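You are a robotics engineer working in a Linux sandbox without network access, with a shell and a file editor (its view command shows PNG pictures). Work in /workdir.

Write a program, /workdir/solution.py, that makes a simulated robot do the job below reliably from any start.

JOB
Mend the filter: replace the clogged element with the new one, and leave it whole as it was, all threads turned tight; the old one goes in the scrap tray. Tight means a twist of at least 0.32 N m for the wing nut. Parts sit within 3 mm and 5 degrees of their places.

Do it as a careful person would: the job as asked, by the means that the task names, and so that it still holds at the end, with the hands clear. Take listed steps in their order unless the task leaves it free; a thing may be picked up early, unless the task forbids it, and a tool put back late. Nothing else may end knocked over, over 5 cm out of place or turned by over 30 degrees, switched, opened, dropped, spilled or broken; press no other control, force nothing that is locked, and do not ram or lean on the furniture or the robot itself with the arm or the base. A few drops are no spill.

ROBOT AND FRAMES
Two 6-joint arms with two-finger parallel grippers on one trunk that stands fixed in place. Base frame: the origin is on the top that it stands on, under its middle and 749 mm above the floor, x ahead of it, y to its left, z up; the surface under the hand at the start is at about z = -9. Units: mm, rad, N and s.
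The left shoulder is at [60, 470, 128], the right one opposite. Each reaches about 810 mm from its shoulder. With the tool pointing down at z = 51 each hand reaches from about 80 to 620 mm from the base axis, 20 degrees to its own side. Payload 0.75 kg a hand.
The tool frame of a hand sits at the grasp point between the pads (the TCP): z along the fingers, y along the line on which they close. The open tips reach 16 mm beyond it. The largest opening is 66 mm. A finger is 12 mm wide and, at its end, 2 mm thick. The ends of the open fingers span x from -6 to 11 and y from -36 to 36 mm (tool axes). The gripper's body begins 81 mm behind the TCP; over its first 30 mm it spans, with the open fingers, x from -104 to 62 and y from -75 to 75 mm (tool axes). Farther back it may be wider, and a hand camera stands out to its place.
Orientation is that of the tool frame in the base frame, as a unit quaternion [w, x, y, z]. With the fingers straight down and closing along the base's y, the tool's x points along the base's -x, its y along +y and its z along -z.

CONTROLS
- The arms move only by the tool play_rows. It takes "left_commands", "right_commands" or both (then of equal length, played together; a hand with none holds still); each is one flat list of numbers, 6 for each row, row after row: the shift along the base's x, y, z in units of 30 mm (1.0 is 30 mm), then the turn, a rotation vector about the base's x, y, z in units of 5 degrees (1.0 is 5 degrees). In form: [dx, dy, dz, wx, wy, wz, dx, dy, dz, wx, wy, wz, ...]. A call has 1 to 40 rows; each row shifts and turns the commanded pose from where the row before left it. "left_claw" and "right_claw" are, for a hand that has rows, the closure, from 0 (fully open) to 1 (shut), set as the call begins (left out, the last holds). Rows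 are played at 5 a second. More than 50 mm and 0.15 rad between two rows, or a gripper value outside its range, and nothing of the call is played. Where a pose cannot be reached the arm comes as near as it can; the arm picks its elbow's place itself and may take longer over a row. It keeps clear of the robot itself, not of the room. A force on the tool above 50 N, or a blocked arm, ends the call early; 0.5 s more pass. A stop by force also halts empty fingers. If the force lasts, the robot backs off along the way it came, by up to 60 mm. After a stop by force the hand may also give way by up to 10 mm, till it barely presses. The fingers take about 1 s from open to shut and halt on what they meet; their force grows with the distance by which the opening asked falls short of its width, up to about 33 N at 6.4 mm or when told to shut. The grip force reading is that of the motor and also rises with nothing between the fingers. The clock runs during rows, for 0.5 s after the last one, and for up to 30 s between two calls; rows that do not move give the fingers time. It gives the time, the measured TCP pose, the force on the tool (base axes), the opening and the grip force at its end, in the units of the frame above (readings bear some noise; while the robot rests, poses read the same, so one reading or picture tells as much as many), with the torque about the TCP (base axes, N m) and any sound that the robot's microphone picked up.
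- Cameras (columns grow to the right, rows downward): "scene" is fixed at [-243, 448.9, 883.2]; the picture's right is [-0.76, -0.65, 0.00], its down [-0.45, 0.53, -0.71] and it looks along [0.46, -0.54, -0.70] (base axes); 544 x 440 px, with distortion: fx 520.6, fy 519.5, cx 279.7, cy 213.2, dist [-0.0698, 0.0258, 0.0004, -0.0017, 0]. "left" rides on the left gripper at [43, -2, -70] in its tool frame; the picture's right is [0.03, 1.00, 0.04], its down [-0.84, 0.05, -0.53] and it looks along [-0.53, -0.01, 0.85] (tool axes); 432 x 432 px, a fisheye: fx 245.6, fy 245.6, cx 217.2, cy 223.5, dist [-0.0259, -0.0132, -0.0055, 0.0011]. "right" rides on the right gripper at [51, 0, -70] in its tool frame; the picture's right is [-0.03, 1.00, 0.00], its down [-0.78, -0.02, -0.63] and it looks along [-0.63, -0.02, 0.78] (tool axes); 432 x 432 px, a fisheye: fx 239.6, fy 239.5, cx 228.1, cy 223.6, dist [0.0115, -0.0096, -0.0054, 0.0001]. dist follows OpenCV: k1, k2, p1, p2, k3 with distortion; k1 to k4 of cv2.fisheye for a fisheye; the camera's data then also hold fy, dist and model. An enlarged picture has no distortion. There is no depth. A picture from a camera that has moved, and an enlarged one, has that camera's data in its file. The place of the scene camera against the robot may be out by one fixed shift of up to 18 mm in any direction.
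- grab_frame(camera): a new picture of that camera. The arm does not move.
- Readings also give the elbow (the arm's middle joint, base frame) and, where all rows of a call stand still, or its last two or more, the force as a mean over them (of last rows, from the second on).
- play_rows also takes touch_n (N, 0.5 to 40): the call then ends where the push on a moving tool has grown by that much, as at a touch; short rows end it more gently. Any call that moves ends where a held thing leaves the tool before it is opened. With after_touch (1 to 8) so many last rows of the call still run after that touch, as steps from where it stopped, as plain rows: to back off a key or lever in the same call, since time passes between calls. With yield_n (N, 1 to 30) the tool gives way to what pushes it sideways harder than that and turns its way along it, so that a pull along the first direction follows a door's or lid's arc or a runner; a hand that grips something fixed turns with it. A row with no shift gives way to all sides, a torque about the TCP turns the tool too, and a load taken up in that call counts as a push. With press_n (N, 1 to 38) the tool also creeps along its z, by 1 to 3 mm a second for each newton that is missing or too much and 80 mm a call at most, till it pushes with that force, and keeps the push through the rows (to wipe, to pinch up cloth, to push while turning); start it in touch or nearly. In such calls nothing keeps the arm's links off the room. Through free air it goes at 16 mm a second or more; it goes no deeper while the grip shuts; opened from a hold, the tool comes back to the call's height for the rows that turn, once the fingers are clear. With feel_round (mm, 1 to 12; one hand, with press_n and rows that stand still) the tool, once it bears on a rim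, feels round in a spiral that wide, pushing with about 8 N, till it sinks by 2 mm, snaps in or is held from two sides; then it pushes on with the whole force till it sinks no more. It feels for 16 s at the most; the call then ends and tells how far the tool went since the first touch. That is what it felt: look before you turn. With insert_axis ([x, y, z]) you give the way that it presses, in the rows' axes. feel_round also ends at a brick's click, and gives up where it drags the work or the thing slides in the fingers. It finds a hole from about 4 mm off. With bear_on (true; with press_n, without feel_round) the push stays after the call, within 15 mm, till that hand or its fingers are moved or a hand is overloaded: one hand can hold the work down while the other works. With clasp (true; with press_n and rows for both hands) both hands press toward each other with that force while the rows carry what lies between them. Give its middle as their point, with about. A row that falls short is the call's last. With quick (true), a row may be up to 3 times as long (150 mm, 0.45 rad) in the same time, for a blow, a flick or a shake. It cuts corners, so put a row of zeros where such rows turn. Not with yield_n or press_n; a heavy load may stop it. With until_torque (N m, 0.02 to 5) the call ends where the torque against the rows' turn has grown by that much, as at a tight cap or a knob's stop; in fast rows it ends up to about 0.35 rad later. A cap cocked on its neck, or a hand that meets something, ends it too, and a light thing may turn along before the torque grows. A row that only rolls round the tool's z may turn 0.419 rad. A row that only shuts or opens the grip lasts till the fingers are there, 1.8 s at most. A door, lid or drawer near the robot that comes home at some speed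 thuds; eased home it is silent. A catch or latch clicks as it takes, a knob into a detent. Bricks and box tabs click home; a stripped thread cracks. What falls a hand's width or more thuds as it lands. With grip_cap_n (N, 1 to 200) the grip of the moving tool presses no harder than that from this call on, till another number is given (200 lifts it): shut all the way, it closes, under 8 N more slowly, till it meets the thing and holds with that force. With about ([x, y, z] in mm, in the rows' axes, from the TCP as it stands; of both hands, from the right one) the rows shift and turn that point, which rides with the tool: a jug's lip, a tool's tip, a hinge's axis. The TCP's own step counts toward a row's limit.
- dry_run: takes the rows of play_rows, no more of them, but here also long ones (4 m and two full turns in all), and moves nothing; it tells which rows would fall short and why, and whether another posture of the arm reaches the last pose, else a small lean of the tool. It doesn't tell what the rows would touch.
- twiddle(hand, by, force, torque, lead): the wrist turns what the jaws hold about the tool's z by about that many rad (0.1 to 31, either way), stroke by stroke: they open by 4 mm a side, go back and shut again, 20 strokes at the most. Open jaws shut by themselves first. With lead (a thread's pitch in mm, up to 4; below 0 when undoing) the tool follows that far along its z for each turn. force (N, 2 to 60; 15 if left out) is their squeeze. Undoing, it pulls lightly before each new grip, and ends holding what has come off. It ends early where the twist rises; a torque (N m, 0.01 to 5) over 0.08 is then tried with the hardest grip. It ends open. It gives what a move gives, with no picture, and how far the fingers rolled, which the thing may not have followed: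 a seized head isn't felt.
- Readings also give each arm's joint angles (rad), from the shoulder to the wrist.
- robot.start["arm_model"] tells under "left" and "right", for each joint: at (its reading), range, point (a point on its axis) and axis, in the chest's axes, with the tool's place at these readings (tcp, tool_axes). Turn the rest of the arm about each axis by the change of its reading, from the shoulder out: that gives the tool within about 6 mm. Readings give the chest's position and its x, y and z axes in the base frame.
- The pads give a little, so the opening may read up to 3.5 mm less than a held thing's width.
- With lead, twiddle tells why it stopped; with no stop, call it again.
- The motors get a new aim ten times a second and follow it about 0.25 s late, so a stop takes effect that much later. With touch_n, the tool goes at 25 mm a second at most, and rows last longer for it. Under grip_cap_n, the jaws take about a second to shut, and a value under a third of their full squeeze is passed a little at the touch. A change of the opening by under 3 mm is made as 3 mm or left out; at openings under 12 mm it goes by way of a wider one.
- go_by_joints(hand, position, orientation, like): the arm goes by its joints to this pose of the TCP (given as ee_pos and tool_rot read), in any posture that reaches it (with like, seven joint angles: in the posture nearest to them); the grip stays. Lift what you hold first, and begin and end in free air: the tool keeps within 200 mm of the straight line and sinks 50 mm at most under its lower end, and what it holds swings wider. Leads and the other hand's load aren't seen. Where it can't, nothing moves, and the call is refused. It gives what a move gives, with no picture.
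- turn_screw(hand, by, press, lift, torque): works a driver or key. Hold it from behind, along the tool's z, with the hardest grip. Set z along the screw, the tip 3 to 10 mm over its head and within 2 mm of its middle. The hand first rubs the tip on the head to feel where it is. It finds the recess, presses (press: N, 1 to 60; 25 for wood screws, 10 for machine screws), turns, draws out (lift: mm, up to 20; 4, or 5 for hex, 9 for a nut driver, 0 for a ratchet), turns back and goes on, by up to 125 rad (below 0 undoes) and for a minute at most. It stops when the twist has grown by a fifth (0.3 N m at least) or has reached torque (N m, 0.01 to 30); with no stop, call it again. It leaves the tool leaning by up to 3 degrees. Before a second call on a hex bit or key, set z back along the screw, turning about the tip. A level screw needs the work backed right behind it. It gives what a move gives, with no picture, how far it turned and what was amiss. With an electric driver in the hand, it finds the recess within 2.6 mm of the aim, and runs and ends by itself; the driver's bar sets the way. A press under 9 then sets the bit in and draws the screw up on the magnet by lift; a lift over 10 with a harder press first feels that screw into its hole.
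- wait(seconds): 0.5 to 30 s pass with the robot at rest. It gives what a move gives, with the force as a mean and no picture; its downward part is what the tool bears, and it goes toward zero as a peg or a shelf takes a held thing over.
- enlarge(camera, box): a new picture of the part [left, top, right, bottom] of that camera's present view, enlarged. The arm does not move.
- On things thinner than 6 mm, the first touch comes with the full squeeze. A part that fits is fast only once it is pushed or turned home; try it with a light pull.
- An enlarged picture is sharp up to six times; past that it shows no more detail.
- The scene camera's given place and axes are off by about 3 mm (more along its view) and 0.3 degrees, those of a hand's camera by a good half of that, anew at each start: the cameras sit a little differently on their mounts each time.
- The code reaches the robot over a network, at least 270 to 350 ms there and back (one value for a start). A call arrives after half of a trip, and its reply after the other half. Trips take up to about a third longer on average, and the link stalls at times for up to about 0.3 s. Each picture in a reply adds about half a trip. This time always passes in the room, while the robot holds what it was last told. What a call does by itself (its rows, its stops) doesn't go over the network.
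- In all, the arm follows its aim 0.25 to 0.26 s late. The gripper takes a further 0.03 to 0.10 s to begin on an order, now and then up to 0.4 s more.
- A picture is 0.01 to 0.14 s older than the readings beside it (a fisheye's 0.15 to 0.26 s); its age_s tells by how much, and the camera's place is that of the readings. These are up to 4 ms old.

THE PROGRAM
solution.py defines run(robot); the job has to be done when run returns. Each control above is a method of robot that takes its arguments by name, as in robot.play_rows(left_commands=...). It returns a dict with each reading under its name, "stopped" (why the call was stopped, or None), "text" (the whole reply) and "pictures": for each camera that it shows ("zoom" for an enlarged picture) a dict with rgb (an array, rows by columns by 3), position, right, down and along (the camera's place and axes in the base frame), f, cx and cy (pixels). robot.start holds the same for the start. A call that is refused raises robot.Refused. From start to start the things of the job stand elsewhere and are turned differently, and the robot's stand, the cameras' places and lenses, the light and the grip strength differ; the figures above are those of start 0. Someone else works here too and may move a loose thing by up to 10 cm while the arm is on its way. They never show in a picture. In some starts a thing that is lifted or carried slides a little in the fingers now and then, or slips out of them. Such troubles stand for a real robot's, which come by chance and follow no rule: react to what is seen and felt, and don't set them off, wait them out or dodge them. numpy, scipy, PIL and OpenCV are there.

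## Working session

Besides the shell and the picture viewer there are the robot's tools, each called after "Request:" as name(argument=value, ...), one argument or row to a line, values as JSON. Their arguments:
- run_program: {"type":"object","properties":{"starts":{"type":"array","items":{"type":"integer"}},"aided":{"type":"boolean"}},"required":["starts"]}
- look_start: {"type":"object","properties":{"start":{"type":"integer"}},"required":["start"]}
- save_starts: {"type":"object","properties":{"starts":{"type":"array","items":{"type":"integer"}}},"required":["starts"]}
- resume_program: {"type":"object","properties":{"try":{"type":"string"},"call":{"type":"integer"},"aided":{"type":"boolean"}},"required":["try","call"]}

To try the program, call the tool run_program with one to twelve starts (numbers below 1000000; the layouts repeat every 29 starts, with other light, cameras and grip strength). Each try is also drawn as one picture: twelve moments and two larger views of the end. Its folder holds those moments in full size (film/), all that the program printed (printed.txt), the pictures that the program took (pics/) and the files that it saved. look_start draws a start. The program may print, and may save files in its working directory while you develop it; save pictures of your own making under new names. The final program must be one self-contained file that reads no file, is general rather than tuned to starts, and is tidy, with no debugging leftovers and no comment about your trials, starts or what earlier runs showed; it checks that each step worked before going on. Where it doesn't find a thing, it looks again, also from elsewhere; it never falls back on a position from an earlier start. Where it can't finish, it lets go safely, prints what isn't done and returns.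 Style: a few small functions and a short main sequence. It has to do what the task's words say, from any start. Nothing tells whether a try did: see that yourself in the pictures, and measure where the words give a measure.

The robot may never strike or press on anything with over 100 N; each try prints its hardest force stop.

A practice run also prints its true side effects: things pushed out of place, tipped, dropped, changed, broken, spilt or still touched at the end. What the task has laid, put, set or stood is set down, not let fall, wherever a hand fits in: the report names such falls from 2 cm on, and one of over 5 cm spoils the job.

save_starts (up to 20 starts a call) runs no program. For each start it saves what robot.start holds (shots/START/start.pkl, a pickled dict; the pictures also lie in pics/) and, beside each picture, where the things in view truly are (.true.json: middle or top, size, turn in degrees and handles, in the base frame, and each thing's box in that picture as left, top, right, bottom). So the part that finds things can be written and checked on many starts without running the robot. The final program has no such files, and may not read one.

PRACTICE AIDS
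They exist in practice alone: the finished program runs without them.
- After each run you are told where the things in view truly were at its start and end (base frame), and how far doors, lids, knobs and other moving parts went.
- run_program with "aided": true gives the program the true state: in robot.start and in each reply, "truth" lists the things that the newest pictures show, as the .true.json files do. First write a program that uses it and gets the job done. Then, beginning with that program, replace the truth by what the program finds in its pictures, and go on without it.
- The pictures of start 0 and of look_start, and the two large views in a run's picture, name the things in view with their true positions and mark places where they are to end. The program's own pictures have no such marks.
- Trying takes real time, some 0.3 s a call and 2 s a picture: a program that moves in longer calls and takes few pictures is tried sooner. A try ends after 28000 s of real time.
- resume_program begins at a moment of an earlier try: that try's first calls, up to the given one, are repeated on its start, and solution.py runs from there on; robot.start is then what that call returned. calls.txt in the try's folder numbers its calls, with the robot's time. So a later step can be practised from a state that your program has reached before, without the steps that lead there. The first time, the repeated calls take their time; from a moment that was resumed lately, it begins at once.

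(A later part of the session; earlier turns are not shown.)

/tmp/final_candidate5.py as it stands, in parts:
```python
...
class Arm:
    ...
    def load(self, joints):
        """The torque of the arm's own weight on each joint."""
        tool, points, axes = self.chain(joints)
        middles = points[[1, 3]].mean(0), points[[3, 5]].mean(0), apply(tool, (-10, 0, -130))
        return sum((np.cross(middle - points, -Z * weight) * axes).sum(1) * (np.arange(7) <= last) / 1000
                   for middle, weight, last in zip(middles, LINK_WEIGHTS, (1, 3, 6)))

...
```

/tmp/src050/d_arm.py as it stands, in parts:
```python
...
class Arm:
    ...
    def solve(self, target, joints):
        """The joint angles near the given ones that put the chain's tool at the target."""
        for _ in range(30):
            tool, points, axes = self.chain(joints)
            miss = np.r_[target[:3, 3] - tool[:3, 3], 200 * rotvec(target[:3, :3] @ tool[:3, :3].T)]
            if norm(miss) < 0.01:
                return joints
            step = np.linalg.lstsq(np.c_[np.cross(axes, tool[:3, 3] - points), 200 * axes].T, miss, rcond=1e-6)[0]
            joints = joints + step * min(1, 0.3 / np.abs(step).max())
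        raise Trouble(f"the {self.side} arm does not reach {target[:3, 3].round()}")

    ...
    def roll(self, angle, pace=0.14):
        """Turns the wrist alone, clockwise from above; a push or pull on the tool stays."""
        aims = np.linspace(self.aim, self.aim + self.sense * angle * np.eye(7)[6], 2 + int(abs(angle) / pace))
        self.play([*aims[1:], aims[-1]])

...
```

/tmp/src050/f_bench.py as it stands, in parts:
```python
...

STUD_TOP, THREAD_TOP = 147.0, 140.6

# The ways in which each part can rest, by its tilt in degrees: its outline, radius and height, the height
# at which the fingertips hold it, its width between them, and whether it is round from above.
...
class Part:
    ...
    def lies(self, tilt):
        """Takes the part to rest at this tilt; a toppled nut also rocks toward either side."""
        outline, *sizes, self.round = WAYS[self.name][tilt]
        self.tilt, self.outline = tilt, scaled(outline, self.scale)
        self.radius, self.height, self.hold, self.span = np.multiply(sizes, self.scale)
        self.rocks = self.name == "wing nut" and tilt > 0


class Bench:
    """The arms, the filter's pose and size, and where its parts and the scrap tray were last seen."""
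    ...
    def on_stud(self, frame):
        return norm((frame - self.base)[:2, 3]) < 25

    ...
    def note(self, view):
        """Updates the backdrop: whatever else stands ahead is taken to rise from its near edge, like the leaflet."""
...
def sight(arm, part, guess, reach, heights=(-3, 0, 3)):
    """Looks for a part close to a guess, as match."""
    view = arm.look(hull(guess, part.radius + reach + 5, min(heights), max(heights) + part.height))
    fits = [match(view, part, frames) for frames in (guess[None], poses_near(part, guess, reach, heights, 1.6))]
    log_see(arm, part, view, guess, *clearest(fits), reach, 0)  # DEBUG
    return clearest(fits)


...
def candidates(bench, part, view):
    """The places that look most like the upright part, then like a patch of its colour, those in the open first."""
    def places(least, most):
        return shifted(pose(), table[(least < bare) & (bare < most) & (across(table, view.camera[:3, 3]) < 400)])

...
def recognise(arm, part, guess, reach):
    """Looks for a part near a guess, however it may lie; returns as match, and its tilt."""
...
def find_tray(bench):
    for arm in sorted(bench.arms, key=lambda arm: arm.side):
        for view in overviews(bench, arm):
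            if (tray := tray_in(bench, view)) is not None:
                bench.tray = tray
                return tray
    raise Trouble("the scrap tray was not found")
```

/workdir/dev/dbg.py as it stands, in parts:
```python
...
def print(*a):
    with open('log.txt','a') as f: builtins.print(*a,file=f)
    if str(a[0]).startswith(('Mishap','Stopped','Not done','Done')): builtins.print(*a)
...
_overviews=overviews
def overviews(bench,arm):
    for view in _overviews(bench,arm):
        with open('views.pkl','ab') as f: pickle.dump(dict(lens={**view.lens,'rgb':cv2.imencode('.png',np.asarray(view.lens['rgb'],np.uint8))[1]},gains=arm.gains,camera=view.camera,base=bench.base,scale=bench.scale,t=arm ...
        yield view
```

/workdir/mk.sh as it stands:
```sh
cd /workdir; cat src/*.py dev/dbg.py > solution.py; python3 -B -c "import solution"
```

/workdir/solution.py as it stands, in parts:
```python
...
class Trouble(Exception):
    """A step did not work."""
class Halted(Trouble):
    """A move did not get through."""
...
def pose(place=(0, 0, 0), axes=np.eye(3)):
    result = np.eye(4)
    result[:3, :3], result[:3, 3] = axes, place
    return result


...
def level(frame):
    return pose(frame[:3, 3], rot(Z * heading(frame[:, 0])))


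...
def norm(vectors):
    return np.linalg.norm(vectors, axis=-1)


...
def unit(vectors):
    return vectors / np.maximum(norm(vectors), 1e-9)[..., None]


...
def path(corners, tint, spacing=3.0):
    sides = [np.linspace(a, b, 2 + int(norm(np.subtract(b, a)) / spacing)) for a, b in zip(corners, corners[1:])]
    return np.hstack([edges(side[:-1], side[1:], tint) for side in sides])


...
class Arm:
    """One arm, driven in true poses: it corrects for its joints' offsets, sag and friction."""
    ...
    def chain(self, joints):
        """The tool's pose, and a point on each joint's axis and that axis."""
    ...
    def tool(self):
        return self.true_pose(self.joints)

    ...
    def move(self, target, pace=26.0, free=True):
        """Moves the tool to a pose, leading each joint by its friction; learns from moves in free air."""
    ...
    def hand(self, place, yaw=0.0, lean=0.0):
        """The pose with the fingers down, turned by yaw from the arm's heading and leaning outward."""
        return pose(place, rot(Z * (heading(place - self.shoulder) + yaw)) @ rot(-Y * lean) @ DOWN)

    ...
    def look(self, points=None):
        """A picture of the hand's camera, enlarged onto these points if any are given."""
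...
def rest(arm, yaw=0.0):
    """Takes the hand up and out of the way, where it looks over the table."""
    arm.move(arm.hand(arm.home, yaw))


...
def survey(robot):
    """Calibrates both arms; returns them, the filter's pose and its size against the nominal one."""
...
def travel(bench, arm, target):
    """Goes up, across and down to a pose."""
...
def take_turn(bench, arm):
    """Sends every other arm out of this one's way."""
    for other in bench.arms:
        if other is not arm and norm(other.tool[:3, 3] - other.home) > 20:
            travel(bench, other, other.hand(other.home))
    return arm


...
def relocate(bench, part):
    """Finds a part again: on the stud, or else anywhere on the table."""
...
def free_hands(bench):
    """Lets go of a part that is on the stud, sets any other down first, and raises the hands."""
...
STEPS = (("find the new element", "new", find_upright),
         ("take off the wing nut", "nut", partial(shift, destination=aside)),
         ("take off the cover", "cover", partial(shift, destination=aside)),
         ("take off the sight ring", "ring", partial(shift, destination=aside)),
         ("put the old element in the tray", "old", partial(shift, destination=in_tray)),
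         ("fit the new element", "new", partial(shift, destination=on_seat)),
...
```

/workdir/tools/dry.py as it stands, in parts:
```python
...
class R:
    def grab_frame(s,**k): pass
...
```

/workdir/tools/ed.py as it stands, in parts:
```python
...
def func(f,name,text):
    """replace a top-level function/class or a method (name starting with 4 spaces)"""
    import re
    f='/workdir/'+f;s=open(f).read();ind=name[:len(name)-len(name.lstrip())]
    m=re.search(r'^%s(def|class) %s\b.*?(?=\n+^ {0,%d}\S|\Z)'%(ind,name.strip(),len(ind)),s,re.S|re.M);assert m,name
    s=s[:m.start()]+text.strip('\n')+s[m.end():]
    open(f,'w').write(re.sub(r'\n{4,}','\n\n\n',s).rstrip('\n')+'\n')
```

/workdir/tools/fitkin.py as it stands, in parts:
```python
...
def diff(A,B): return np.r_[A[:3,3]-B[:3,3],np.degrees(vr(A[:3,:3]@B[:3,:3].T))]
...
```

```bash
cd /workdir; cat tools/ed.py; sed -n 95,160p src/f_bench.py; grep -n "DEBUG" src/*.py | cut -c1-170
```

```text
def sub(f,*pairs):
    f='/workdir/'+f;s=open(f).read()
    for a,b in zip(pairs[::2],pairs[1::2]):
        assert s.count(a)==1,(s.count(a),a);s=s.replace(a,b)
    open(f,'w').write(s)
def func(f,name,text):
    """replace a top-level function/class or a method (name starting with 4 spaces)"""
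    import re
    f='/workdir/'+f;s=open(f).read();ind=name[:len(name)-len(name.lstrip())]
    m=re.search(r'^%s(def|class) %s\b.*?(?=\n+^ {0,%d}\S|\Z)'%(ind,name.strip(),len(ind)),s,re.S|re.M);assert m,name
    s=s[:m.start()]+text.strip('\n')+s[m.end():]
    open(f,'w').write(re.sub(r'\n{4,}','\n\n\n',s).rstrip('\n')+'\n')
    fits = [match(view, part, frames) for frames in (guess[None], poses_near(part, guess, reach, heights, 1.6))]
    log_see(arm, part, view, guess, *clearest(fits), reach, 0)  # DEBUG
    return clearest(fits)


def see(arm, part, reach):
    """Measures anew where a part is."""
    frame, share = sight(arm, part, part.frame, reach)
    if share < 0.5:
        raise Trouble(f"the {part.name} is not where it was expected")
    part.frame = level(frame)


def overviews(bench, arm):
    """Pictures of the table all round the arm's resting place."""
    take_turn(bench, arm)
    for yaw in np.array([0, 1, -1, 2, -2]) * -np.sign(arm.shoulder[1]):
        travel(bench, arm, arm.hand(arm.home, yaw))
        yield bench.note(arm.look())


def candidates(bench, part, view):
    """The places that look most like the upright part, then like a patch of its colour, those in the open first."""
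    def places(least, most):
        return shifted(pose(), table[(least < bare) & (bare < most) & (across(table, view.camera[:3, 3]) < 400)])

    table = bench.table()
    bare = ndimage.uniform_filter(bare_in(view, table) * 1.0, 35)
    patch = np.hstack([circle(share * part.span, part.height / 2, part.tint, 24) for share in (0.4, 0.65)])
    yield from likeliest(view, part.outline, places(0.1, 2), 2 * part.round, 50, 4)
    for frames in (places(0.5, 2), places(0.1, 0.5)):
        yield from likeliest(view, lambda eye: patch, frames, 3, 50, 0.37 * part.span)


def recognise(arm, part, guess, reach):
    """Looks for a part near a guess, however it may lie; returns as match, and its tilt."""
    view, fits, marks = arm.look(hull(guess, 45 + reach, 0, 50)), [], []
    for tilt in reversed(WAYS[part.name]):
        part.lies(tilt)
        for yaw in np.arange(1 if part.round else 6) * np.pi / 3:
            frame, share = match(view, part, poses_near(part, guess @ turn(Z * yaw), reach, [0], 0.53))
            fits.append((frame, share, tilt))
            marks.append(share - 0.25 * part.rocks)  # seen aslant, an upright nut has a toppled one's silhouette
    log_way(arm, part, view, guess, fits, marks)  # DEBUG
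    return fits[np.argmax(marks)]


def search(bench, part):
    """Looks over the table till the part is seen alike from two places."""
    part.lies(0)
    first = "left" if part.frame[1, 3] > 100 else "right"
    for arm in sorted(bench.arms, key=lambda arm: arm.side != first):
        for view in overviews(bench, arm):
            for guess in candidates(bench, part, view):
                frame, share, tilt = recognise(arm, part, guess, 0.8 * part.radius)
                if share > 0.62 and bench.apart(frame[:3, 3], part) > 35:
                    arm.move(pose(arm.home + 80 * unit((view.camera - frame)[:3, 3] * [1, 1, 0]), arm.tool[:3, :3]))
                    _, again, tilt_again = recognise(arm, part, level(frame), 6)
                    if share + again > 1.3 and tilt_again == tilt:
                        part.frame = level(frame)
                        return part.lies(tilt)
    raise Trouble(f"the {part.name} was not found")


def bare_in(view, table):
    """The points of the table at which the picture shows plain green, neither as dark as a finger nor paper-white."""
src/b_view.py:72:    view.dbg = pixels, normals, offsets, clear, slopes @ step  # DEBUG
src/d_arm.py:102:        self.aim is aim or print('REFUSED')  # DEBUG
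src/d_arm.py:167:            LOW.append('%.1f/%.0f/%.0f' % (left, self.push, lead))  # DEBUG
src/d_arm.py:173:        print('    lower', *LOW[-7:]); LOW.clear()  # DEBUG
src/e_cal.py:18:        print('mount', round(share, 2), step_of(inv(arm.tool) @ seen))  # DEBUG
src/e_cal.py:79:        share > 0.55 or print('sight', arm.side, share, seen[:3, 3])  # DEBUG
src/e_cal.py:114:        print('cal', base[:3, 3], '%.2f %.2f' % (58 * scale, misfit), len(left), len(right))  # DEBUG
src/f_bench.py:96:    log_see(arm, part, view, guess, *clearest(fits), reach, 0)  # DEBUG
src/f_bench.py:138:    log_way(arm, part, view, guess, fits, marks)  # DEBUG
src/f_bench.py:185:    print('room', room.max())  # DEBUG
src/f_bench.py:197:        min(sides) < 50 or print('tray', np.round(middle), np.round(sides))  # DEBUG
src/g_hand.py:100:    print('plan', part.name, arm.side, 'lean %.2f cost %.2f' % (lean, cost), part.frame[:3, 3], goal[:3, 3])  # DEBUG
src/g_hand.py:127:    log_see(arm, part, view, arm.tool @ part.held, frame, share, 10, 1)  # DEBUG
src/g_hand.py:150:    show(arm, 'shut', grip)  # DEBUG
src/g_hand.py:178:        show(arm, 'slip', tool)  # DEBUG
src/h_nut.py:51:        show(arm, 'off', bench.nut.frame)  # DEBUG
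src/h_nut.py:64:            show(arm, 'tight')  # DEBUG
src/h_nut.py:80:        show(arm, 'on', nut.frame)  # DEBUG
src/i_main.py:50:    arm.robot.grab_frame(camera='scene')  # DEBUG
src/i_main.py:74:    arm.robot.grab_frame(camera='scene')  # DEBUG
```

```bash
cd /workdir; python3 - <<'E'
import sys;sys.path.insert(0,'tools');from ed import *
func('src/f_bench.py','overviews','''
def overviews(bench, arm, central=False):
    """Pictures of the table all round the arm's resting place, or round a place nearer the middle."""
    take_turn(bench, arm)
    side = np.sign(arm.shoulder[1])
    for yaw in np.array([0, -1, 1, -2, 2]) * side:
        travel(bench, arm, arm.hand(np.array([220, 150 * side, 300]) if central else arm.home, yaw))
        yield bench.note(arm.look())
''')
func('src/f_bench.py','search','''
def occupied(bench, arm, frame, part):
    """Whether another part still stands at this place; one that has been knocked away is marked as lost."""
    for other in bench.parts:
        if other is not part and norm((other.frame - frame)[:2, 3]) < 35:
            if bench.on_stud(other.frame) or sight(arm, other, other.frame, 4)[1] > 0.45:
                return True
            other.frame = LOST
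    return False


def search(bench, part):
    """Looks over the table till the part is seen alike from two places."""
    part.lies(0)
    first = "left" if part.frame[1, 3] > 100 else "right"
    for arm, central in itertools.product(sorted(bench.arms, key=lambda arm: arm.side != first), (False, True)):
        for view in overviews(bench, arm, central):
            vantage = arm.tool
            for guess in candidates(bench, part, view):
                frame, share, tilt = recognise(arm, part, guess, 0.8 * part.radius)
                if share > 0.62 and not occupied(bench, arm, frame, part):
                    arm.move(pose(80 * unit((view.camera - frame)[:3, 3] * [1, 1, 0])) @ vantage)
                    _, again, tilt_again = recognise(arm, part, level(frame), 6)
                    if share + again > 1.3 and tilt_again == tilt:
                        part.frame = level(frame)
                        return part.lies(tilt)
    raise Trouble(f"the {part.name} was not found")
''')
sub('src/f_bench.py','STUD_TOP, THREAD_TOP = 147.0, 140.6\n','STUD_TOP, THREAD_TOP = 147.0, 140.6\nLOST = pose(5000 * X)  # out of reach: a part marked so is searched for when it is needed\n')
E
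cat > dev/e15.py <<'E'

# stress test: the first carry of every step lets the part go on the way
RS=np.random.RandomState();ARMED=[]
def tr(bench,part,tag):
    arm=bench.arms[0];T={}
    for c in ('scene','left','right'):
        for t in arm.robot.grab_frame(camera=c).get('truth',[]): T[t['name']]=t
    o=[(n[:9],np.round(t.get('centre')).astype(int).tolist(),round(t.get('tilt',0))) for n,t in T.items() if n in('wing nut','filter cover','sight ring','clogged element','new element')];print('TRUTH',tag,part.name,o)
_cross=cross_over
def cross_over(bench,arm,end):
    if ARMED and arm.part:
        ARMED.clear();part=arm.part;real=Arm.play
        def cut(self,aims,**o):
            k=int(len(aims)*RS.uniform(.25,.7))
            if norm((self.chain(aims[-1])[0]-self.chain(aims[0])[0])[:2,3])<40: return real(self,aims,**o)
            real(self,aims[:k]);real(self,aims[k:k+5],**{self.side+'_claw':0})
            raise Halted('TEST drop %s at %s'%(part.name,self.tool[:3,3].round()))
        Arm.play=cut
        try: return _cross(bench,arm,end)
        finally: Arm.play=real;arm.robot.wait(seconds=2);tr(bench,part,'dropped')
    _cross(bench,arm,end)
def persist(bench,part,step):
    last=None
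    for attempt in range(6):
        try:
            if attempt:
                free_hands(bench);relocate(bench,part)
            return step(bench,part)
        except Trouble as trouble:
            print(f"Mishap: {trouble}") if 'TEST' not in str(trouble) else print('DROP',trouble)
            if str(trouble)==last and 'not found' in last: break
            last=str(trouble)
    tr(bench,part,'failed')
    raise Trouble(f"the {part.name} could not be handled")
def run(robot):
    b=Bench(*survey(robot));find_tray(b);n=0
    try:
        for name,part,step in STEPS[:-1]+(('nut on','nut',partial(shift,destination=on_thread)),):
            ARMED[:]=[1]*(n>0);print('STEP',name);persist(b,getattr(b,part),step);n+=1
        print('Done')
    except Trouble as t: print('Stopped',n,t)
    ARMED.clear();free_hands(b);take_turn(b,None)
E
sh mk.sh; cat dev/e15.py >> solution.py; python3 -B -c "import solution"
```

```text
(no output)
```

Request:
run_program(
  starts=[20,24,1,7,14,27],
  aided=true,
)

```text
start 20: the program crashed; ended at 78 s after 36 calls; force stops 0; side effects: none; picture: runs/052_start20/film.png
truly, at the start (base frame, mm): new element middle [197.0, -210.0, 24.0], turned -122.0 degrees; sight ring middle [285.0, -118.0, 102.0], turned -95.0 degrees; filter cover middle [285.0, -118.0, 122.0], turned -95.0 degrees; wing nut middle [285.0, -118.0, 142.0], turned 108.0 degrees; clogged element middle [285.0, -118.0, 60.0], turned -95.0 degrees; scrap tray top [234.0, 207.0, 0.0], turned -99.0 degrees; scrap tray middle [234.0, 207.0, 14.0], turned -99.0 degrees; leaflet middle [534.0, -177.0, 138.0], turned -80.0 degrees
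truly, at the end (base frame, mm): new element middle [197.0, -210.0, 24.0], turned -122.0 degrees; sight ring middle [285.0, -118.0, 102.0], turned -95.0 degrees; filter cover middle [285.0, -118.0, 122.0], turned -95.0 degrees; wing nut middle [285.0, -118.0, 142.0], turned 108.0 degrees; clogged element middle [285.0, -118.0, 60.0], turned -95.0 degrees; scrap tray top [234.0, 207.0, 0.0], turned -99.0 degrees; scrap tray middle [234.0, 207.0, 14.0], turned -99.0 degrees; leaflet middle [534.0, -177.0, 138.0], turned -80.0 degrees
Traceback (most recent call last):
  File "solution.py", line 1450, in run
    ARMED[:]=[1]*(n>0);print('STEP',name);persist(b,getattr(b,part),step);n+=1
                                          ~~~~~~~^^^^^^^^^^^^^^^^^^^^^^^^
  File "solution.py", line 1439, in persist
    return step(bench,part)
  File "solution.py", line 1285, in find_upright
    search(bench, part)
    ~~~~~~^^^^^^^^^^^^^
  File "solution.py", line 873, in search
    for view in overviews(bench, arm, central):
                ~~~~~~~~~^^^^^^^^^^^^^^^^^^^^^
TypeError: overviews() takes 2 positional arguments but 3 were given

start 24: the program crashed; ended at 81 s after 36 calls; force stops 0; side effects: none; picture: runs/052_start24/film.png
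truly, at the start (base frame, mm): new element middle [138.0, -176.0, 21.0], turned 126.0 degrees; sight ring middle [265.0, 16.0, 99.0], turned -88.0 degrees; filter cover middle [265.0, 16.0, 119.0], turned -88.0 degrees; wing nut middle [265.0, 16.0, 138.0], turned -88.0 degrees; clogged element middle [265.0, 16.0, 57.0], turned -88.0 degrees; scrap tray top [390.0, 350.0, -4.0], turned -68.0 degrees; leaflet middle [465.0, -8.0, 124.0], turned -84.0 degrees; scrap tray middle [390.0, 350.0, 9.0], turned -68.0 degrees
truly, at the end (base frame, mm): new element middle [138.0, -176.0, 21.0], turned 126.0 degrees; sight ring middle [265.0, 16.0, 99.0], turned -88.0 degrees; filter cover middle [265.0, 16.0, 119.0], turned -88.0 degrees; wing nut middle [265.0, 16.0, 138.0], turned -88.0 degrees; clogged element middle [265.0, 16.0, 57.0], turned -88.0 degrees; scrap tray top [390.0, 350.0, -4.0], turned -68.0 degrees; scrap tray middle [390.0, 350.0, 9.0], turned -68.0 degrees
Traceback (most recent call last):
  File "solution.py", line 1450, in run
    ARMED[:]=[1]*(n>0);print('STEP',name);persist(b,getattr(b,part),step);n+=1
                                          ~~~~~~~^^^^^^^^^^^^^^^^^^^^^^^^
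  File "solution.py", line 1439, in persist
    return step(bench,part)
  File "solution.py", line 1285, in find_upright
    search(bench, part)
    ~~~~~~^^^^^^^^^^^^^
  File "solution.py", line 873, in search
    for view in overviews(bench, arm, central):
                ~~~~~~~~~^^^^^^^^^^^^^^^^^^^^^
TypeError: overviews() takes 2 positional arguments but 3 were given

start 1: the program crashed; ended at 78 s after 36 calls; force stops 0; side effects: none; picture: runs/052_start1/film.png
truly, at the start (base frame, mm): new element middle [421.0, -239.0, 27.0], turned -70.0 degrees; sight ring middle [333.0, -55.0, 107.0], turned -87.0 degrees; filter cover middle [333.0, -55.0, 128.0], turned -87.0 degrees; wing nut middle [333.0, -55.0, 150.0], turned 118.0 degrees; clogged element middle [333.0, -55.0, 64.0], turned -87.0 degrees; scrap tray top [200.0, 102.0, 1.0], turned -61.0 degrees; scrap tray middle [200.0, 102.0, 14.0], turned -61.0 degrees; leaflet middle [613.0, 57.0, 136.0], turned -73.0 degrees
truly, at the end (base frame, mm): new element middle [421.0, -239.0, 27.0], turned -70.0 degrees; sight ring middle [333.0, -55.0, 107.0], turned -87.0 degrees; filter cover middle [333.0, -55.0, 128.0], turned -87.0 degrees; wing nut middle [333.0, -55.0, 150.0], turned 118.0 degrees; clogged element middle [333.0, -55.0, 64.0], turned -87.0 degrees; scrap tray top [200.0, 102.0, 1.0], turned -61.0 degrees; scrap tray middle [200.0, 102.0, 14.0], turned -61.0 degrees
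Traceback (most recent call last):
  File "solution.py", line 1450, in run
    ARMED[:]=[1]*(n>0);print('STEP',name);persist(b,getattr(b,part),step);n+=1
                                          ~~~~~~~^^^^^^^^^^^^^^^^^^^^^^^^
  File "solution.py", line 1439, in persist
    return step(bench,part)
  File "solution.py", line 1285, in find_upright
    search(bench, part)
    ~~~~~~^^^^^^^^^^^^^
  File "solution.py", line 873, in search
    for view in overviews(bench, arm, central):
                ~~~~~~~~~^^^^^^^^^^^^^^^^^^^^^
TypeError: overviews() takes 2 positional arguments but 3 were given

start 7: the program crashed; ended at 81 s after 36 calls; force stops 0; side effects: none; picture: runs/052_start7/film.png
truly, at the start (base frame, mm): new element middle [152.0, -165.0, 25.0], turned -155.0 degrees; sight ring middle [126.0, -19.0, 103.0], turned -92.0 degrees; filter cover middle [126.0, -19.0, 123.0], turned -92.0 degrees; wing nut middle [126.0, -19.0, 144.0], turned 69.0 degrees; clogged element middle [126.0, -19.0, 61.0], turned -92.0 degrees; scrap tray top [6.0, 170.0, 0.0], turned -121.0 degrees; leaflet middle [414.0, -88.0, 125.0], turned -91.0 degrees; scrap tray middle [6.0, 170.0, 14.0], turned -121.0 degrees
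truly, at the end (base frame, mm): new element middle [152.0, -165.0, 25.0], turned -155.0 degrees; sight ring middle [126.0, -19.0, 103.0], turned -92.0 degrees; filter cover middle [126.0, -19.0, 123.0], turned -92.0 degrees; wing nut middle [126.0, -19.0, 144.0], turned 69.0 degrees; clogged element middle [126.0, -19.0, 61.0], turned -92.0 degrees; scrap tray top [6.0, 170.0, 0.0], turned -121.0 degrees; leaflet middle [414.0, -88.0, 125.0], turned -91.0 degrees; diesel filter box middle [489.0, 483.0, 31.0], turned -84.0 degrees; scrap tray middle [6.0, 170.0, 14.0], turned -121.0 degrees
Traceback (most recent call last):
  File "solution.py", line 1450, in run
    ARMED[:]=[1]*(n>0);print('STEP',name);persist(b,getattr(b,part),step);n+=1
                                          ~~~~~~~^^^^^^^^^^^^^^^^^^^^^^^^
  File "solution.py", line 1439, in persist
    return step(bench,part)
  File "solution.py", line 1285, in find_upright
    search(bench, part)
    ~~~~~~^^^^^^^^^^^^^
  File "solution.py", line 873, in search
    for view in overviews(bench, arm, central):
                ~~~~~~~~~^^^^^^^^^^^^^^^^^^^^^
TypeError: overviews() takes 2 positional arguments but 3 were given

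start 14: the program crashed; ended at 2 s after 2 calls; force stops 0; side effects: none; picture: runs/052_start14/film.png
truly, at the start (base frame, mm): new element middle [244.0, -76.0, 17.0], turned 110.0 degrees; sight ring middle [189.0, 35.0, 90.0], turned -88.0 degrees; filter cover middle [189.0, 35.0, 108.0], turned -88.0 degrees; wing nut middle [189.0, 35.0, 128.0], turned -121.0 degrees; clogged element middle [189.0, 35.0, 51.0], turned -88.0 degrees; scrap tray top [203.0, 288.0, -5.0], turned -91.0 degrees; leaflet middle [464.0, 159.0, 113.0], turned -73.0 degrees; diesel filter box middle [569.0, 554.0, 22.0], turned -51.0 degrees; scrap tray middle [203.0, 288.0, 8.0], turned -91.0 degrees; diesel filter box middle [546.0, 721.0, 22.0], turned -119.0 degrees
truly, at the end (base frame, mm): new element middle [244.0, -76.0, 17.0], turned 110.0 degrees; sight ring middle [189.0, 35.0, 90.0], turned -88.0 degrees; filter cover middle [189.0, 35.0, 108.0], turned -88.0 degrees; wing nut middle [189.0, 35.0, 128.0], turned -121.0 degrees; clogged element middle [189.0, 35.0, 51.0], turned -88.0 degrees; scrap tray top [203.0, 288.0, -5.0], turned -91.0 degrees; leaflet middle [464.0, 159.0, 113.0], turned -73.0 degrees; diesel filter box middle [569.0, 554.0, 22.0], turned -51.0 degrees; scrap tray middle [203.0, 288.0, 8.0], turned -91.0 degrees; diesel filter box middle [546.0, 721.0, 22.0], turned -119.0 degrees
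Traceback (most recent call last):
  File "solution.py", line 1447, in run
    b=Bench(*survey(robot));find_tray(b);n=0
             ~~~~~~^^^^^^^
  File "solution.py", line 704, in survey
    arms = [Arm(robot, side) for side in ("left", "right")]
            ~~~^^^^^^^^^^^^^
  File "solution.py", line 422, in __init__
    self.hold_still()
    ~~~~~~~~~~~~~~~^^
  File "solution.py", line 482, in hold_still
    self.note(self.robot.go_by_joints(hand=self.side, position=tool[:3, 3].tolist(),
    ~~~~~~~~~^^^^^^^^^^^^^^^^^^^^^^^^^^^^^^^^^^^^^^^^^^^^^^^^^^^^^^^^^^^^^^^^^^^^^^^
  File "solution.py", line 1385, in note
    _note(self,reply)
    ~~~~~^^^^^^^^^^^^
  File "solution.py", line 470, in note
    self.joints = self.solve(read, np.array(reply[self.side + "_joint angles"]))
                  ~~~~~~~~~~^^^^^^^^^^^^^^^^^^^^^^^^^^^^^^^^^^^^^^^^^^^^^^^^^^^^
  File "solution.py", line 465, in solve
    raise Trouble(f"the {self.side} arm does not reach {target[:3, 3].round()}")
<run_path>.Trouble: the right arm does not reach [284. -42. 290.]

start 27: the program crashed; ended at 80 s after 36 calls; force stops 0; side effects: none; picture: runs/052_start27/film.png
truly, at the start (base frame, mm): new element middle [270.0, -130.0, 29.0], turned 159.0 degrees; sight ring middle [278.0, 27.0, 108.0], turned -87.0 degrees; filter cover middle [278.0, 27.0, 129.0], turned -87.0 degrees; wing nut middle [278.0, 27.0, 150.0], turned -2.0 degrees; clogged element middle [278.0, 27.0, 66.0], turned -87.0 degrees; scrap tray top [317.0, 260.0, 3.0], turned -71.0 degrees; scrap tray middle [317.0, 260.0, 16.0], turned -71.0 degrees; leaflet middle [558.0, 182.0, 124.0], turned -96.0 degrees
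truly, at the end (base frame, mm): new element middle [270.0, -130.0, 29.0], turned 159.0 degrees; sight ring middle [278.0, 27.0, 108.0], turned -87.0 degrees; filter cover middle [278.0, 27.0, 129.0], turned -87.0 degrees; wing nut middle [278.0, 27.0, 150.0], turned -2.0 degrees; clogged element middle [278.0, 27.0, 66.0], turned -87.0 degrees; scrap tray top [317.0, 260.0, 3.0], turned -71.0 degrees; scrap tray middle [317.0, 260.0, 16.0], turned -71.0 degrees; leaflet middle [558.0, 182.0, 124.0], turned -96.0 degrees
Traceback (most recent call last):
  File "solution.py", line 1450, in run
    ARMED[:]=[1]*(n>0);print('STEP',name);persist(b,getattr(b,part),step);n+=1
                                          ~~~~~~~^^^^^^^^^^^^^^^^^^^^^^^^
  File "solution.py", line 1439, in persist
    return step(bench,part)
  File "solution.py", line 1285, in find_upright
    search(bench, part)
    ~~~~~~^^^^^^^^^^^^^
  File "solution.py", line 873, in search
    for view in overviews(bench, arm, central):
                ~~~~~~~~~^^^^^^^^^^^^^^^^^^^^^
TypeError: overviews() takes 2 positional arguments but 3 were given
```

```bash
cd /workdir; python3 - <<'E'
import sys;sys.path.insert(0,'tools');from ed import *
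sub('dev/dbg.py','def overviews(bench,arm):\n    for view in _overviews(bench,arm):','def overviews(bench,arm,*a):\n    for view in _overviews(bench,arm,*a):')
E
cat runs/052_start14/log.txt; cd tools; python3 - <<'E'
src=open('/workdir/tools/dry.py').read().split("if __name__")[0];exec(src)
np.set_printoptions(precision=3)
for f in sorted(glob.glob('/workdir/shots/*/start.pkl'),key=lambda f:int(f.split('/')[-2])):
    st=pickle.load(open(f,'rb'))
    for c in('left','right'):
        q=np.array(st[c+'_joint angles'])
        if q[3]<0.9:
            rb=R();rb.start=st;a=Arm(rb,c);T,P,_=a.chain(q)
            builtins.print(f.split('/')[-2],int(f.split('/')[-2])%29,c,st[c+'_ee_pos'],q,'d',a.joints-q,'%.1f'%norm(P[5]-P[1]),'miss',T[:3,3]-st[c+'_ee_pos'])
builtins.print(a.model['range'].T)
for q4 in np.arange(0,.6,.05):
    q[3]=q4;T,P,_=a.chain(q);builtins.print('%.2f %.2f'%(q4,norm(P[5]-P[1])),end='; ')
E
```

```text
1 1 left [282.9, 62.8, 307.2] [1.07  0.595 0.    0.4   0.    2.171 1.063] d [-0.    -0.003  0.     0.004 -0.    -0.003 -0.   ] 602.7 miss [-0.005 -0.166 -0.357]
2 2 left [276.1, 88.3, 308.5] [1.056 0.398 0.    0.737 0.    2.03  1.051] d [-0.     0.003  0.    -0.006  0.     0.005 -0.   ] 583.8 miss [-0.147  0.023 -0.153]
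4 4 left [276.2, 87.3, 310.5] [1.056 0.407 0.    0.717 0.    2.04  1.051] d [ 0.     0.     0.    -0.003  0.001  0.001 -0.001] 585.5 miss [ 0.28   0.134 -0.682]
5 5 right [272.2, -94.8, 302.2] [1.056 0.344 0.    0.845 0.    1.976 1.049] d [-0.     0.    -0.     0.001  0.001 -0.     0.001] 574.2 miss [ 0.12  -0.098  0.237]
6 6 left [280.3, 70.0, 292.2] [1.068 0.461 0.    0.693 0.    2.011 1.061] d [-0.001  0.001 -0.    -0.002 -0.     0.001 -0.   ] 587.3 miss [-0.386  0.023 -0.159]
7 7 left [277.7, 80.3, 301.6] [1.061 0.424 0.    0.717 0.    2.021 1.054] d [ 0.001  0.002  0.    -0.    -0.     0.001  0.001] 585.4 miss [0.324 0.358 0.739]
10 10 left [283.4, 56.2, 292.5] [1.075 0.565 0.    0.51  0.    2.089 1.07 ] d [ 0.001  0.002 -0.    -0.002 -0.001  0.002 -0.001] 598.4 miss [0.301 0.095 0.259]
13 13 right [273.5, -89.6, 308.0] [1.059 0.384 0.    0.763 0.002 2.019 1.051] d [ 0.     0.001  0.    -0.002 -0.001  0.001  0.   ] 581.6 miss [-0.025 -0.067 -0.356]
14 14 right [285.0, -39.7, 284.3] [1.089 0.719 0.    0.253 0.002 2.192 1.08 ] d [ 0.     0.009 -0.    -0.018 -0.002  0.01   0.001] 605.7 miss [-0.077  0.154 -0.257]
17 17 left [275.4, 89.2, 290.6] [1.056 0.354 0.    0.873 0.002 1.939 1.051] d [ 0.    -0.     0.    -0.001 -0.003 -0.    -0.002] 571.5 miss [-0.405 -0.108 -0.51 ]
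20 20 left [280.8, 69.0, 300.4] [1.068 0.496 0.    0.604 0.    2.065 1.061] d [-0.    -0.    -0.    -0.001 -0.     0.001  0.   ] 593.3 miss [-0.051 -0.191 -0.489]
22 22 left [271.0, 101.5, 307.5] [1.051 0.323 0.    0.859 0.002 1.983 1.045] d [-0.001  0.     0.     0.001 -0.001 -0.     0.001] 572.9 miss [-0.507 -0.195  0.244]
22 22 right [268.5, -105.2, 308.1] [ 1.052  0.298  0.     0.895 -0.002  1.969  1.044] d [ 0.     0.003  0.    -0.003 -0.001  0.002 -0.001] 569.3 miss [-0.144 -0.395  0.315]
23 23 right [282.3, -54.0, 290.3] [1.08  0.569 0.    0.51  0.002 2.087 1.07 ] d [-0.     0.001  0.    -0.    -0.001  0.    -0.002] 598.4 miss [-0.25  -0.069  0.443]
26 26 left [279.8, 71.9, 299.2] [1.066 0.473 0.    0.648 0.    2.046 1.058] d [ 0.002  0.     0.    -0.002 -0.001  0.001  0.   ] 590.5 miss [ 0.444  0.209 -0.491]
27 27 right [281.4, -61.7, 308.4] [1.073 0.606 0.    0.375 0.002 2.183 1.065] d [ 0.001  0.004 -0.    -0.009 -0.002  0.006 -0.   ] 603.4 miss [ 0.055  0.14  -0.498]
31 2 left [278.2, 80.3, 308.7] [1.059 0.449 0.    0.651 0.    2.065 1.056] d [ 0.001 -0.003  0.     0.006 -0.001 -0.004 -0.003] 590.3 miss [0.486 0.034 0.259]
33 4 left [273.7, 94.3, 310.6] [1.052 0.367 0.    0.78  0.    2.016 1.047] d [ 0.002  0.001  0.    -0.002 -0.001  0.002 -0.   ] 580.2 miss [ 0.712  0.153 -0.226]
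36 7 left [271.7, 98.9, 302.0] [1.052 0.325 0.    0.878 0.    1.962 1.045] d [ 0.    -0.002 -0.     0.001  0.    -0.001  0.   ] 571.0 miss [ 0.175 -0.047 -0.635]
38 9 left [272.6, 97.0, 312.6] [1.052 0.356 0.    0.789 0.    2.019 1.047] d [ 0.001  0.001 -0.    -0.003 -0.001  0.001 -0.001] 579.5 miss [ 0.285  0.371 -0.07 ]
900003 17 left [276.2, 86.3, 290.6] [1.058 0.368 0.    0.85  0.002 1.946 1.052] d [-0.001  0.001 -0.    -0.002 -0.001  0.002 -0.001] 573.8 miss [-0.434 -0.4   -0.186]
900004 18 right [273.2, -91.2, 290.2] [1.058 0.339 0.    0.899 0.002 1.929 1.049] d [-0.     0.001 -0.    -0.004 -0.001  0.002  0.   ] 568.8 miss [-0.381 -0.009 -0.813]
900006 20 left [280.7, 69.7, 300.5] [1.066 0.492 0.    0.609 0.    2.063 1.061] d [ 0.001  0.001 -0.    -0.002 -0.     0.001 -0.001] 592.9 miss [ 0.434  0.193 -0.141]
900008 22 right [268.6, -104.1, 307.5] [1.052 0.304 0.    0.888 0.    1.972 1.044] d [ 0.001  0.002 -0.    -0.004 -0.001  0.002 -0.002] 570.0 miss [ 0.153 -0.56  -0.031]
900009 23 right [282.8, -51.3, 290.4] [1.082 0.597 0.    0.461 0.002 2.108 1.072] d [-0.     0.003  0.    -0.007 -0.001  0.005 -0.   ] 600.6 miss [-0.226  0.227 -0.343]
900013 27 right [271.8, -95.8, 308.5] [ 1.056  0.349  0.     0.815 -0.002  1.997  1.049] d [ 0.001 -0.001 -0.     0.001  0.001  0.     0.   ] 577.1 miss [0.433 0.074 0.013]
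900014 28 right [283.7, -48.1, 289.1] [1.082 0.623 0.    0.417 0.002 2.124 1.073] d [ 0.001  0.005  0.    -0.01  -0.001  0.007  0.002] 602.2 miss [ 0.487 -0.068 -0.003]
900016 1 left [283.1, 60.8, 307.1] [1.072 0.618 0.    0.354 0.    2.19  1.065] d [-0.     0.005 -0.    -0.008 -0.     0.006 -0.002] 604.0 miss [-0.184 -0.063  0.305]
900020 5 right [266.5, -111.4, 324.7] [1.049 0.305 0.    0.826 0.    2.033 1.042] d [-0.001  0.     0.    -0.001 -0.001  0.001 -0.001] 576.1 miss [-0.274  0.237 -0.179]
[[-3.054 -1.815  0.     0.035 -3.054 -1.833 -3.054]
 [ 3.054  1.222  0.     3.107  3.054  2.199  3.054]]
0.00 603.00; 0.05 604.30; 0.10 605.22; 0.15 605.75; 0.20 605.91; 0.25 605.69; 0.30 605.10; 0.35 604.12; 0.40 602.77; 0.45 601.04; 0.50 598.93; 0.55 596.45; cat: runs/052_start14/log.txt: No such file or directory
```

```bash
cd /workdir; python3 - <<'E'
import sys;sys.path.insert(0,'tools');from ed import *
sub('src/d_arm.py','''        """The joint angles near the given ones that put the chain's tool at the target."""
''','''        """The joint angles near the given ones, elbow up, that put the chain's tool at the target."""
        joints = np.r_[joints[:3], max(joints[3], 0.3), joints[4:]]
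''','''        self.joints = self.solve(read, np.array(reply[self.side + "_joint angles"]))
''','''        self.joints = np.array(reply[self.side + "_joint angles"])
        with contextlib.suppress(Trouble):  # the pose is the finer reading, unless the arm is stretched right out
            self.joints = self.solve(read, self.joints)
''')
E
cd tools; python3 - <<'E'
src=open('/workdir/tools/dry.py').read().split("if __name__")[0];exec(src)
st=pickle.load(open('/workdir/shots/14/start.pkl','rb'));rb=R();rb.start=st;a=Arm(rb,'right');q0=np.array(st['right_joint angles']);rs=np.random.RandomState(0);bad=0;W=[]
for k in range(400):
    q=q0+rs.uniform(-.1,.08)*np.array([0,-.5,0,1,0,-.5,0]);T=a.chain(q)[0]
    st['right_joint angles']=q.round(3);st['right_ee_pos']=T[:3,3]+rs.randn(3)*.4;st['right_tool_rot']=np.roll(Rotation.from_matrix(T[:3,:3]).as_quat(),1).round(3)
    try: a.note(st);LOG.clear();rest(a);c=LOG[0][0];W.append((LOG[0][1],c[1:,3].min(),np.abs(np.diff(c,axis=0)).max()))
    except Trouble: bad+=1
builtins.print(bad,np.min(W,0),np.max(W,0))
E
cd ..; sh mk.sh; cat dev/e15.py >> solution.py; python3 -B -c "import solution"
```

```text
0 [0.   0.35 0.12] [0.   0.42 0.2 ]
```

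Request:
run_program(
  starts=[14,20,24],
  aided=true,
)

```text
start 14: the program ran to its end; ended at 2013 s after 1056 calls; force stops 0; side effects: none; picture: runs/053_start14/film.png
truly, at the start (base frame, mm): new element middle [244.0, -76.0, 17.0], turned 110.0 degrees; sight ring middle [189.0, 35.0, 90.0], turned -88.0 degrees; filter cover middle [189.0, 35.0, 108.0], turned -88.0 degrees; wing nut middle [189.0, 35.0, 128.0], turned -121.0 degrees; clogged element middle [189.0, 35.0, 51.0], turned -88.0 degrees; scrap tray top [203.0, 288.0, -5.0], turned -91.0 degrees; leaflet middle [464.0, 159.0, 113.0], turned -73.0 degrees; diesel filter box middle [569.0, 554.0, 22.0], turned -51.0 degrees; scrap tray middle [203.0, 288.0, 8.0], turned -91.0 degrees; diesel filter box middle [546.0, 721.0, 22.0], turned -119.0 degrees
truly, at the end (base frame, mm): 
Mishap: stopped in row 4 (left hand): the held thing left the tool; the commanded pose is now the measured one
Mishap: the sight ring was not found
Mishap: the sight ring was not found
Stopped 3 the sight ring could not be handled

start 20: the program ran to its end; ended at 1940 s after 983 calls; force stops 0; side effects: none; picture: runs/053_start20/film.png
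truly, at the start (base frame, mm): new element middle [197.0, -210.0, 24.0], turned -122.0 degrees; sight ring middle [285.0, -118.0, 102.0], turned -95.0 degrees; filter cover middle [285.0, -118.0, 122.0], turned -95.0 degrees; wing nut middle [285.0, -118.0, 142.0], turned 108.0 degrees; clogged element middle [285.0, -118.0, 60.0], turned -95.0 degrees; scrap tray top [234.0, 207.0, 0.0], turned -99.0 degrees; scrap tray middle [234.0, 207.0, 14.0], turned -99.0 degrees; leaflet middle [534.0, -177.0, 138.0], turned -80.0 degrees
truly, at the end (base frame, mm): new element middle [284.0, -119.0, 60.0], turned 47.0 degrees; sight ring middle [286.0, -118.0, 102.0], turned -104.0 degrees; filter cover middle [285.0, -117.0, 122.0], turned -79.0 degrees; wing nut middle [285.0, -118.0, 148.0], turned 59.0 degrees; clogged element middle [233.0, 204.0, 29.0], turned -64.0 degrees; scrap tray top [234.0, 207.0, 0.0], turned -99.0 degrees; scrap tray middle [234.0, 207.0, 14.0], turned -99.0 degrees; leaflet middle [534.0, -177.0, 138.0], turned -80.0 degrees
Mishap: the cover is not where it was expected
Done

start 24: the program ran to its end; ended at 1316 s after 565 calls; force stops 0; side effects: none; picture: runs/053_start24/film.png
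truly, at the start (base frame, mm): new element middle [138.0, -176.0, 22.0], turned 126.0 degrees; sight ring middle [265.0, 16.0, 103.0], turned -88.0 degrees; filter cover middle [265.0, 16.0, 124.0], turned -88.0 degrees; wing nut middle [265.0, 16.0, 144.0], turned -88.0 degrees; clogged element middle [265.0, 16.0, 59.0], turned -88.0 degrees; scrap tray top [390.0, 350.0, -4.0], turned -68.0 degrees; scrap tray middle [390.0, 350.0, 9.0], turned -68.0 degrees; leaflet middle [465.0, -8.0, 116.0], turned -84.0 degrees
truly, at the end (base frame, mm): new element middle [138.0, -176.0, 22.0], turned 126.0 degrees; sight ring middle [265.0, 16.0, 103.0], turned -88.0 degrees; filter cover middle [265.0, 16.0, 124.0], turned -88.0 degrees; wing nut middle [227.0, 104.0, 0.0], turned -7.0 degrees; clogged element middle [265.0, 16.0, 59.0], turned -88.0 degrees; scrap tray top [390.0, 350.0, -4.0], turned -68.0 degrees; scrap tray middle [390.0, 350.0, 9.0], turned -68.0 degrees
Mishap: the fingers did not get round the wing nut
Mishap: the fingers did not get round the wing nut
Mishap: the left hand does not get at the wing nut
Mishap: the fingers did not get round the wing nut
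Mishap: the fingers did not get round the wing nut
Stopped 1 the wing nut could not be handled
```

```bash
cd /workdir; ls runs | tail -4; for s in 14 20 24; do echo == $s; grep -E "^(STEP|DROP|TRUTH|Mishap|Stopped|plan)" runs/053_start$s/log.txt | cut -c1-260; done
```

```text
052_start7
053_start14
053_start20
053_start24
== 14
STEP find the new element
STEP take off the wing nut
plan wing nut left lean 0.00 cost 0.00 [187.7  33.4 118.3] [ 10. 185.  -4.]
plan wing nut left lean 0.00 cost 0.00 [187.7  33.4 118.3] [187.7  33.4 118.3]
TRUTH dropped wing nut [('new eleme', [244, -76, 17], 0), ('sight rin', [189, 35, 90], 0), ('filter co', [189, 35, 108], 0), ('wing nut', [275, 162, -3], 103), ('clogged e', [189, 35, 51], 0)]
DROP TEST drop wing nut at [160. 143. 167.]
plan wing nut left lean 0.00 cost 0.81 [271.1 162.1  -5.5] [271.1 162.1  -5.5]
Mishap: stopped in row 4 (left hand): the held thing left the tool; the commanded pose is now the measured one
STEP take off the cover
plan cover left lean 0.00 cost 0.00 [187.7  33.4 106.7] [ 10. 185.  -4.]
TRUTH dropped cover [('new eleme', [244, -76, 17], 0), ('sight rin', [190, 34, 90], 0), ('filter co', [88, 176, -3], 0), ('wing nut', [306, 426, 2], 0), ('clogged e', [190, 34, 51], 0)]
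DROP TEST drop cover at [155. 165. 173.]
STEP take off the sight ring
plan sight ring left lean 0.00 cost 0.00 [187.7  33.4  82.7] [425. 480.  -4.]
TRUTH dropped sight ring []
DROP TEST drop sight ring at [295. 390. 172.]
Mishap: the sight ring was not found
Mishap: the sight ring was not found
TRUTH failed sight ring []
Stopped 3 the sight ring could not be handled
== 20
STEP find the new element
STEP take off the wing nut
plan wing nut right lean 0.00 cost 0.00 [ 289.4 -115.6  128.6] [ 330.  -325.    -3.9]
plan wing nut right lean 0.00 cost 0.00 [ 289.4 -115.6  128.6] [ 289.4 -115.6  128.6]
TRUTH dropped wing nut [('new eleme', [197, -210, 24], 0), ('sight rin', [285, -118, 102], 0), ('filter co', [285, -118, 122], 0), ('wing nut', [309, -244, 8], 0), ('clogged e', [285, -118, 60], 0)]
DROP TEST drop wing nut at [ 326. -294.  185.]
STEP take off the cover
plan cover right lean 0.00 cost 0.00 [ 289.4 -115.6  116. ] [ 340.  -355.    -3.9]
TRUTH dropped cover [('new eleme', [197, -210, 24], 0), ('sight rin', [285, -119, 102], 0), ('filter co', [329, -326, 3], 0), ('wing nut', [309, -244, 8], 0), ('clogged e', [285, -118, 60], 0)]
DROP TEST drop cover at [ 343. -351.  184.]
STEP take off the sight ring
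plan sight ring right lean 0.00 cost 0.00 [ 289.4 -115.6   90. ] [ 360.  -505.    -3.9]
TRUTH dropped sight ring [('new eleme', [197, -210, 24], 0), ('sight rin', [265, -353, 9], 180), ('filter co', [329, -326, 3], 0), ('wing nut', [309, -240, 8], 0), ('clogged e', [285, -118, 60], 0)]
DROP TEST drop sight ring at [ 338. -357.  186.]
STEP put the old element in the tray
plan old element left lean 0.56 cost 0.68 [ 289.4 -115.6   32. ] [235.2 209.    0.1]
TRUTH dropped old element [('new eleme', [197, -210, 24], 0), ('sight rin', [265, -353, 9], 180), ('filter co', [329, -326, 3], 0), ('wing nut', [309, -240, 8], 0), ('clogged e', [180, 94, 24], 0)]
DROP TEST drop old element at [236.  76. 212.]
plan old element left lean 0.00 cost 0.00 [182.7  95.1  -4.2] [235.2 206.4   0.1]
STEP fit the new element
plan new element right lean 0.08 cost 0.14 [ 202.1 -209.9   -5.7] [ 289.4 -115.6   32. ]
TRUTH dropped new element [('new eleme', [28, -188, 24], 0), ('sight rin', [265, -353, 9], 180), ('filter co', [329, -326, 3], 0), ('wing nut', [309, -240, 8], 0), ('clogged e', [233, 204, 29], 0)]
DROP TEST drop new element at [ 290. -113.  216.]
plan new element right lean 0.00 cost 0.00 [  31.4 -189.4   -4.2] [ 289.4 -115.6   32. ]
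STEP refit the sight ring
plan sight ring right lean 0.00 cost 1.01 [ 270.7 -354.    -5.8] [ 289.4 -115.6   90. ]
TRUTH dropped sight ring [('new eleme', [284, -119, 60], 0), ('sight rin', [254, -396, 9], 0), ('filter co', [329, -326, 3], 0), ('wing nut', [309, -240, 8], 0), ('clogged e', [233, 204, 29], 0)]
DROP TEST drop sight ring at [ 291. -114.  188.]
plan sight ring right lean 0.00 cost 0.00 [ 260.9 -396.7   -5.9] [ 289.4 -115.6   90. ]
STEP refit the cover
plan cover right lean 0.00 cost 0.30 [ 335.3 -325.2   -5.6] [ 289.4 -115.6  116. ]
TRUTH dropped cover [('new eleme', [284, -119, 60], 0), ('sight rin', [286, -118, 102], 0), ('filter co', [262, -311, 3], 180), ('wing nut', [309, -240, 8], 0), ('clogged e', [233, 204, 29], 0)]
DROP TEST drop cover at [ 304. -183.  183.]
plan cover right lean 0.00 cost 0.00 [ 269.1 -311.3   -7.6] [ 269.1 -311.3   -7.6]
plan cover right lean 0.00 cost 0.24 [ 360.  -505.    -3.9] [ 360.  -505.    -3.9]
plan cover right lean 0.00 cost 0.00 [ 369.5 -481.6   -3.6] [ 289.4 -115.6  116. ]
Mishap: the cover is not where it was expected
plan cover right lean 0.00 cost 0.00 [ 328.8 -438.8   -4.5] [ 289.4 -115.6  116. ]
STEP nut on
plan wing nut right lean 0.00 cost 0.70 [ 315.  -243.1   -7.3] [ 289.4 -115.6  136.6]
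TRUTH dropped wing nut [('new eleme', [284, -119, 60], 0), ('sight rin', [286, -118, 102], 0), ('filter co', [285, -117, 122], 0), ('wing nut', [410, -361, 8], 0), ('clogged e', [233, 204, 29], 0)]
DROP TEST drop wing nut at [ 290. -122.  186.]
plan wing nut right lean 0.00 cost 3.44 [ 417.8 -361.2   -7.2] [ 289.4 -115.6  136.6]
== 24
STEP find the new element
STEP take off the wing nut
plan wing nut left lean 0.00 cost 0.00 [261.5  18.7 138.2] [115.  170.    0.2]
plan wing nut left lean 0.00 cost 0.00 [261.5  18.7 138.2] [261.5  18.7 138.2]
TRUTH dropped wing nut [('new eleme', [138, -176, 22], 0), ('sight rin', [265, 16, 103], 0), ('filter co', [265, 16, 124], 0), ('wing nut', [222, 106, 0], 96), ('clogged e', [265, 16, 59], 0)]
DROP TEST drop wing nut at [181. 102. 193.]
plan wing nut left lean -0.40 cost 6.76 [220.2 107.5  -0.2] [220.2 107.5  -0.2]
Mishap: the fingers did not get round the wing nut
plan wing nut left lean -0.40 cost 6.80 [217.6 104.4   0.3] [217.6 104.4   0.3]
Mishap: the fingers did not get round the wing nut
plan wing nut left lean -0.40 cost 6.81 [218.2 105.2   1.3] [218.2 105.2   1.3]
Mishap: the left hand does not get at the wing nut
plan wing nut left lean -0.48 cost 7.56 [223.8 102.3   2.5] [223.8 102.3   2.5]
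Mishap: the fingers did not get round the wing nut
plan wing nut left lean -0.48 cost 7.43 [225.6 103.9   2.1] [225.6 103.9   2.1]
Mishap: the fingers did not get round the wing nut
TRUTH failed wing nut [('new eleme', [138, -176, 22], 0), ('sight rin', [265, 16, 103], 0), ('filter co', [265, 16, 124], 0), ('wing nut', [227, 104, 0], 96), ('clogged e', [265, 16, 59], 0)]
Stopped 1 the wing nut could not be handled
```

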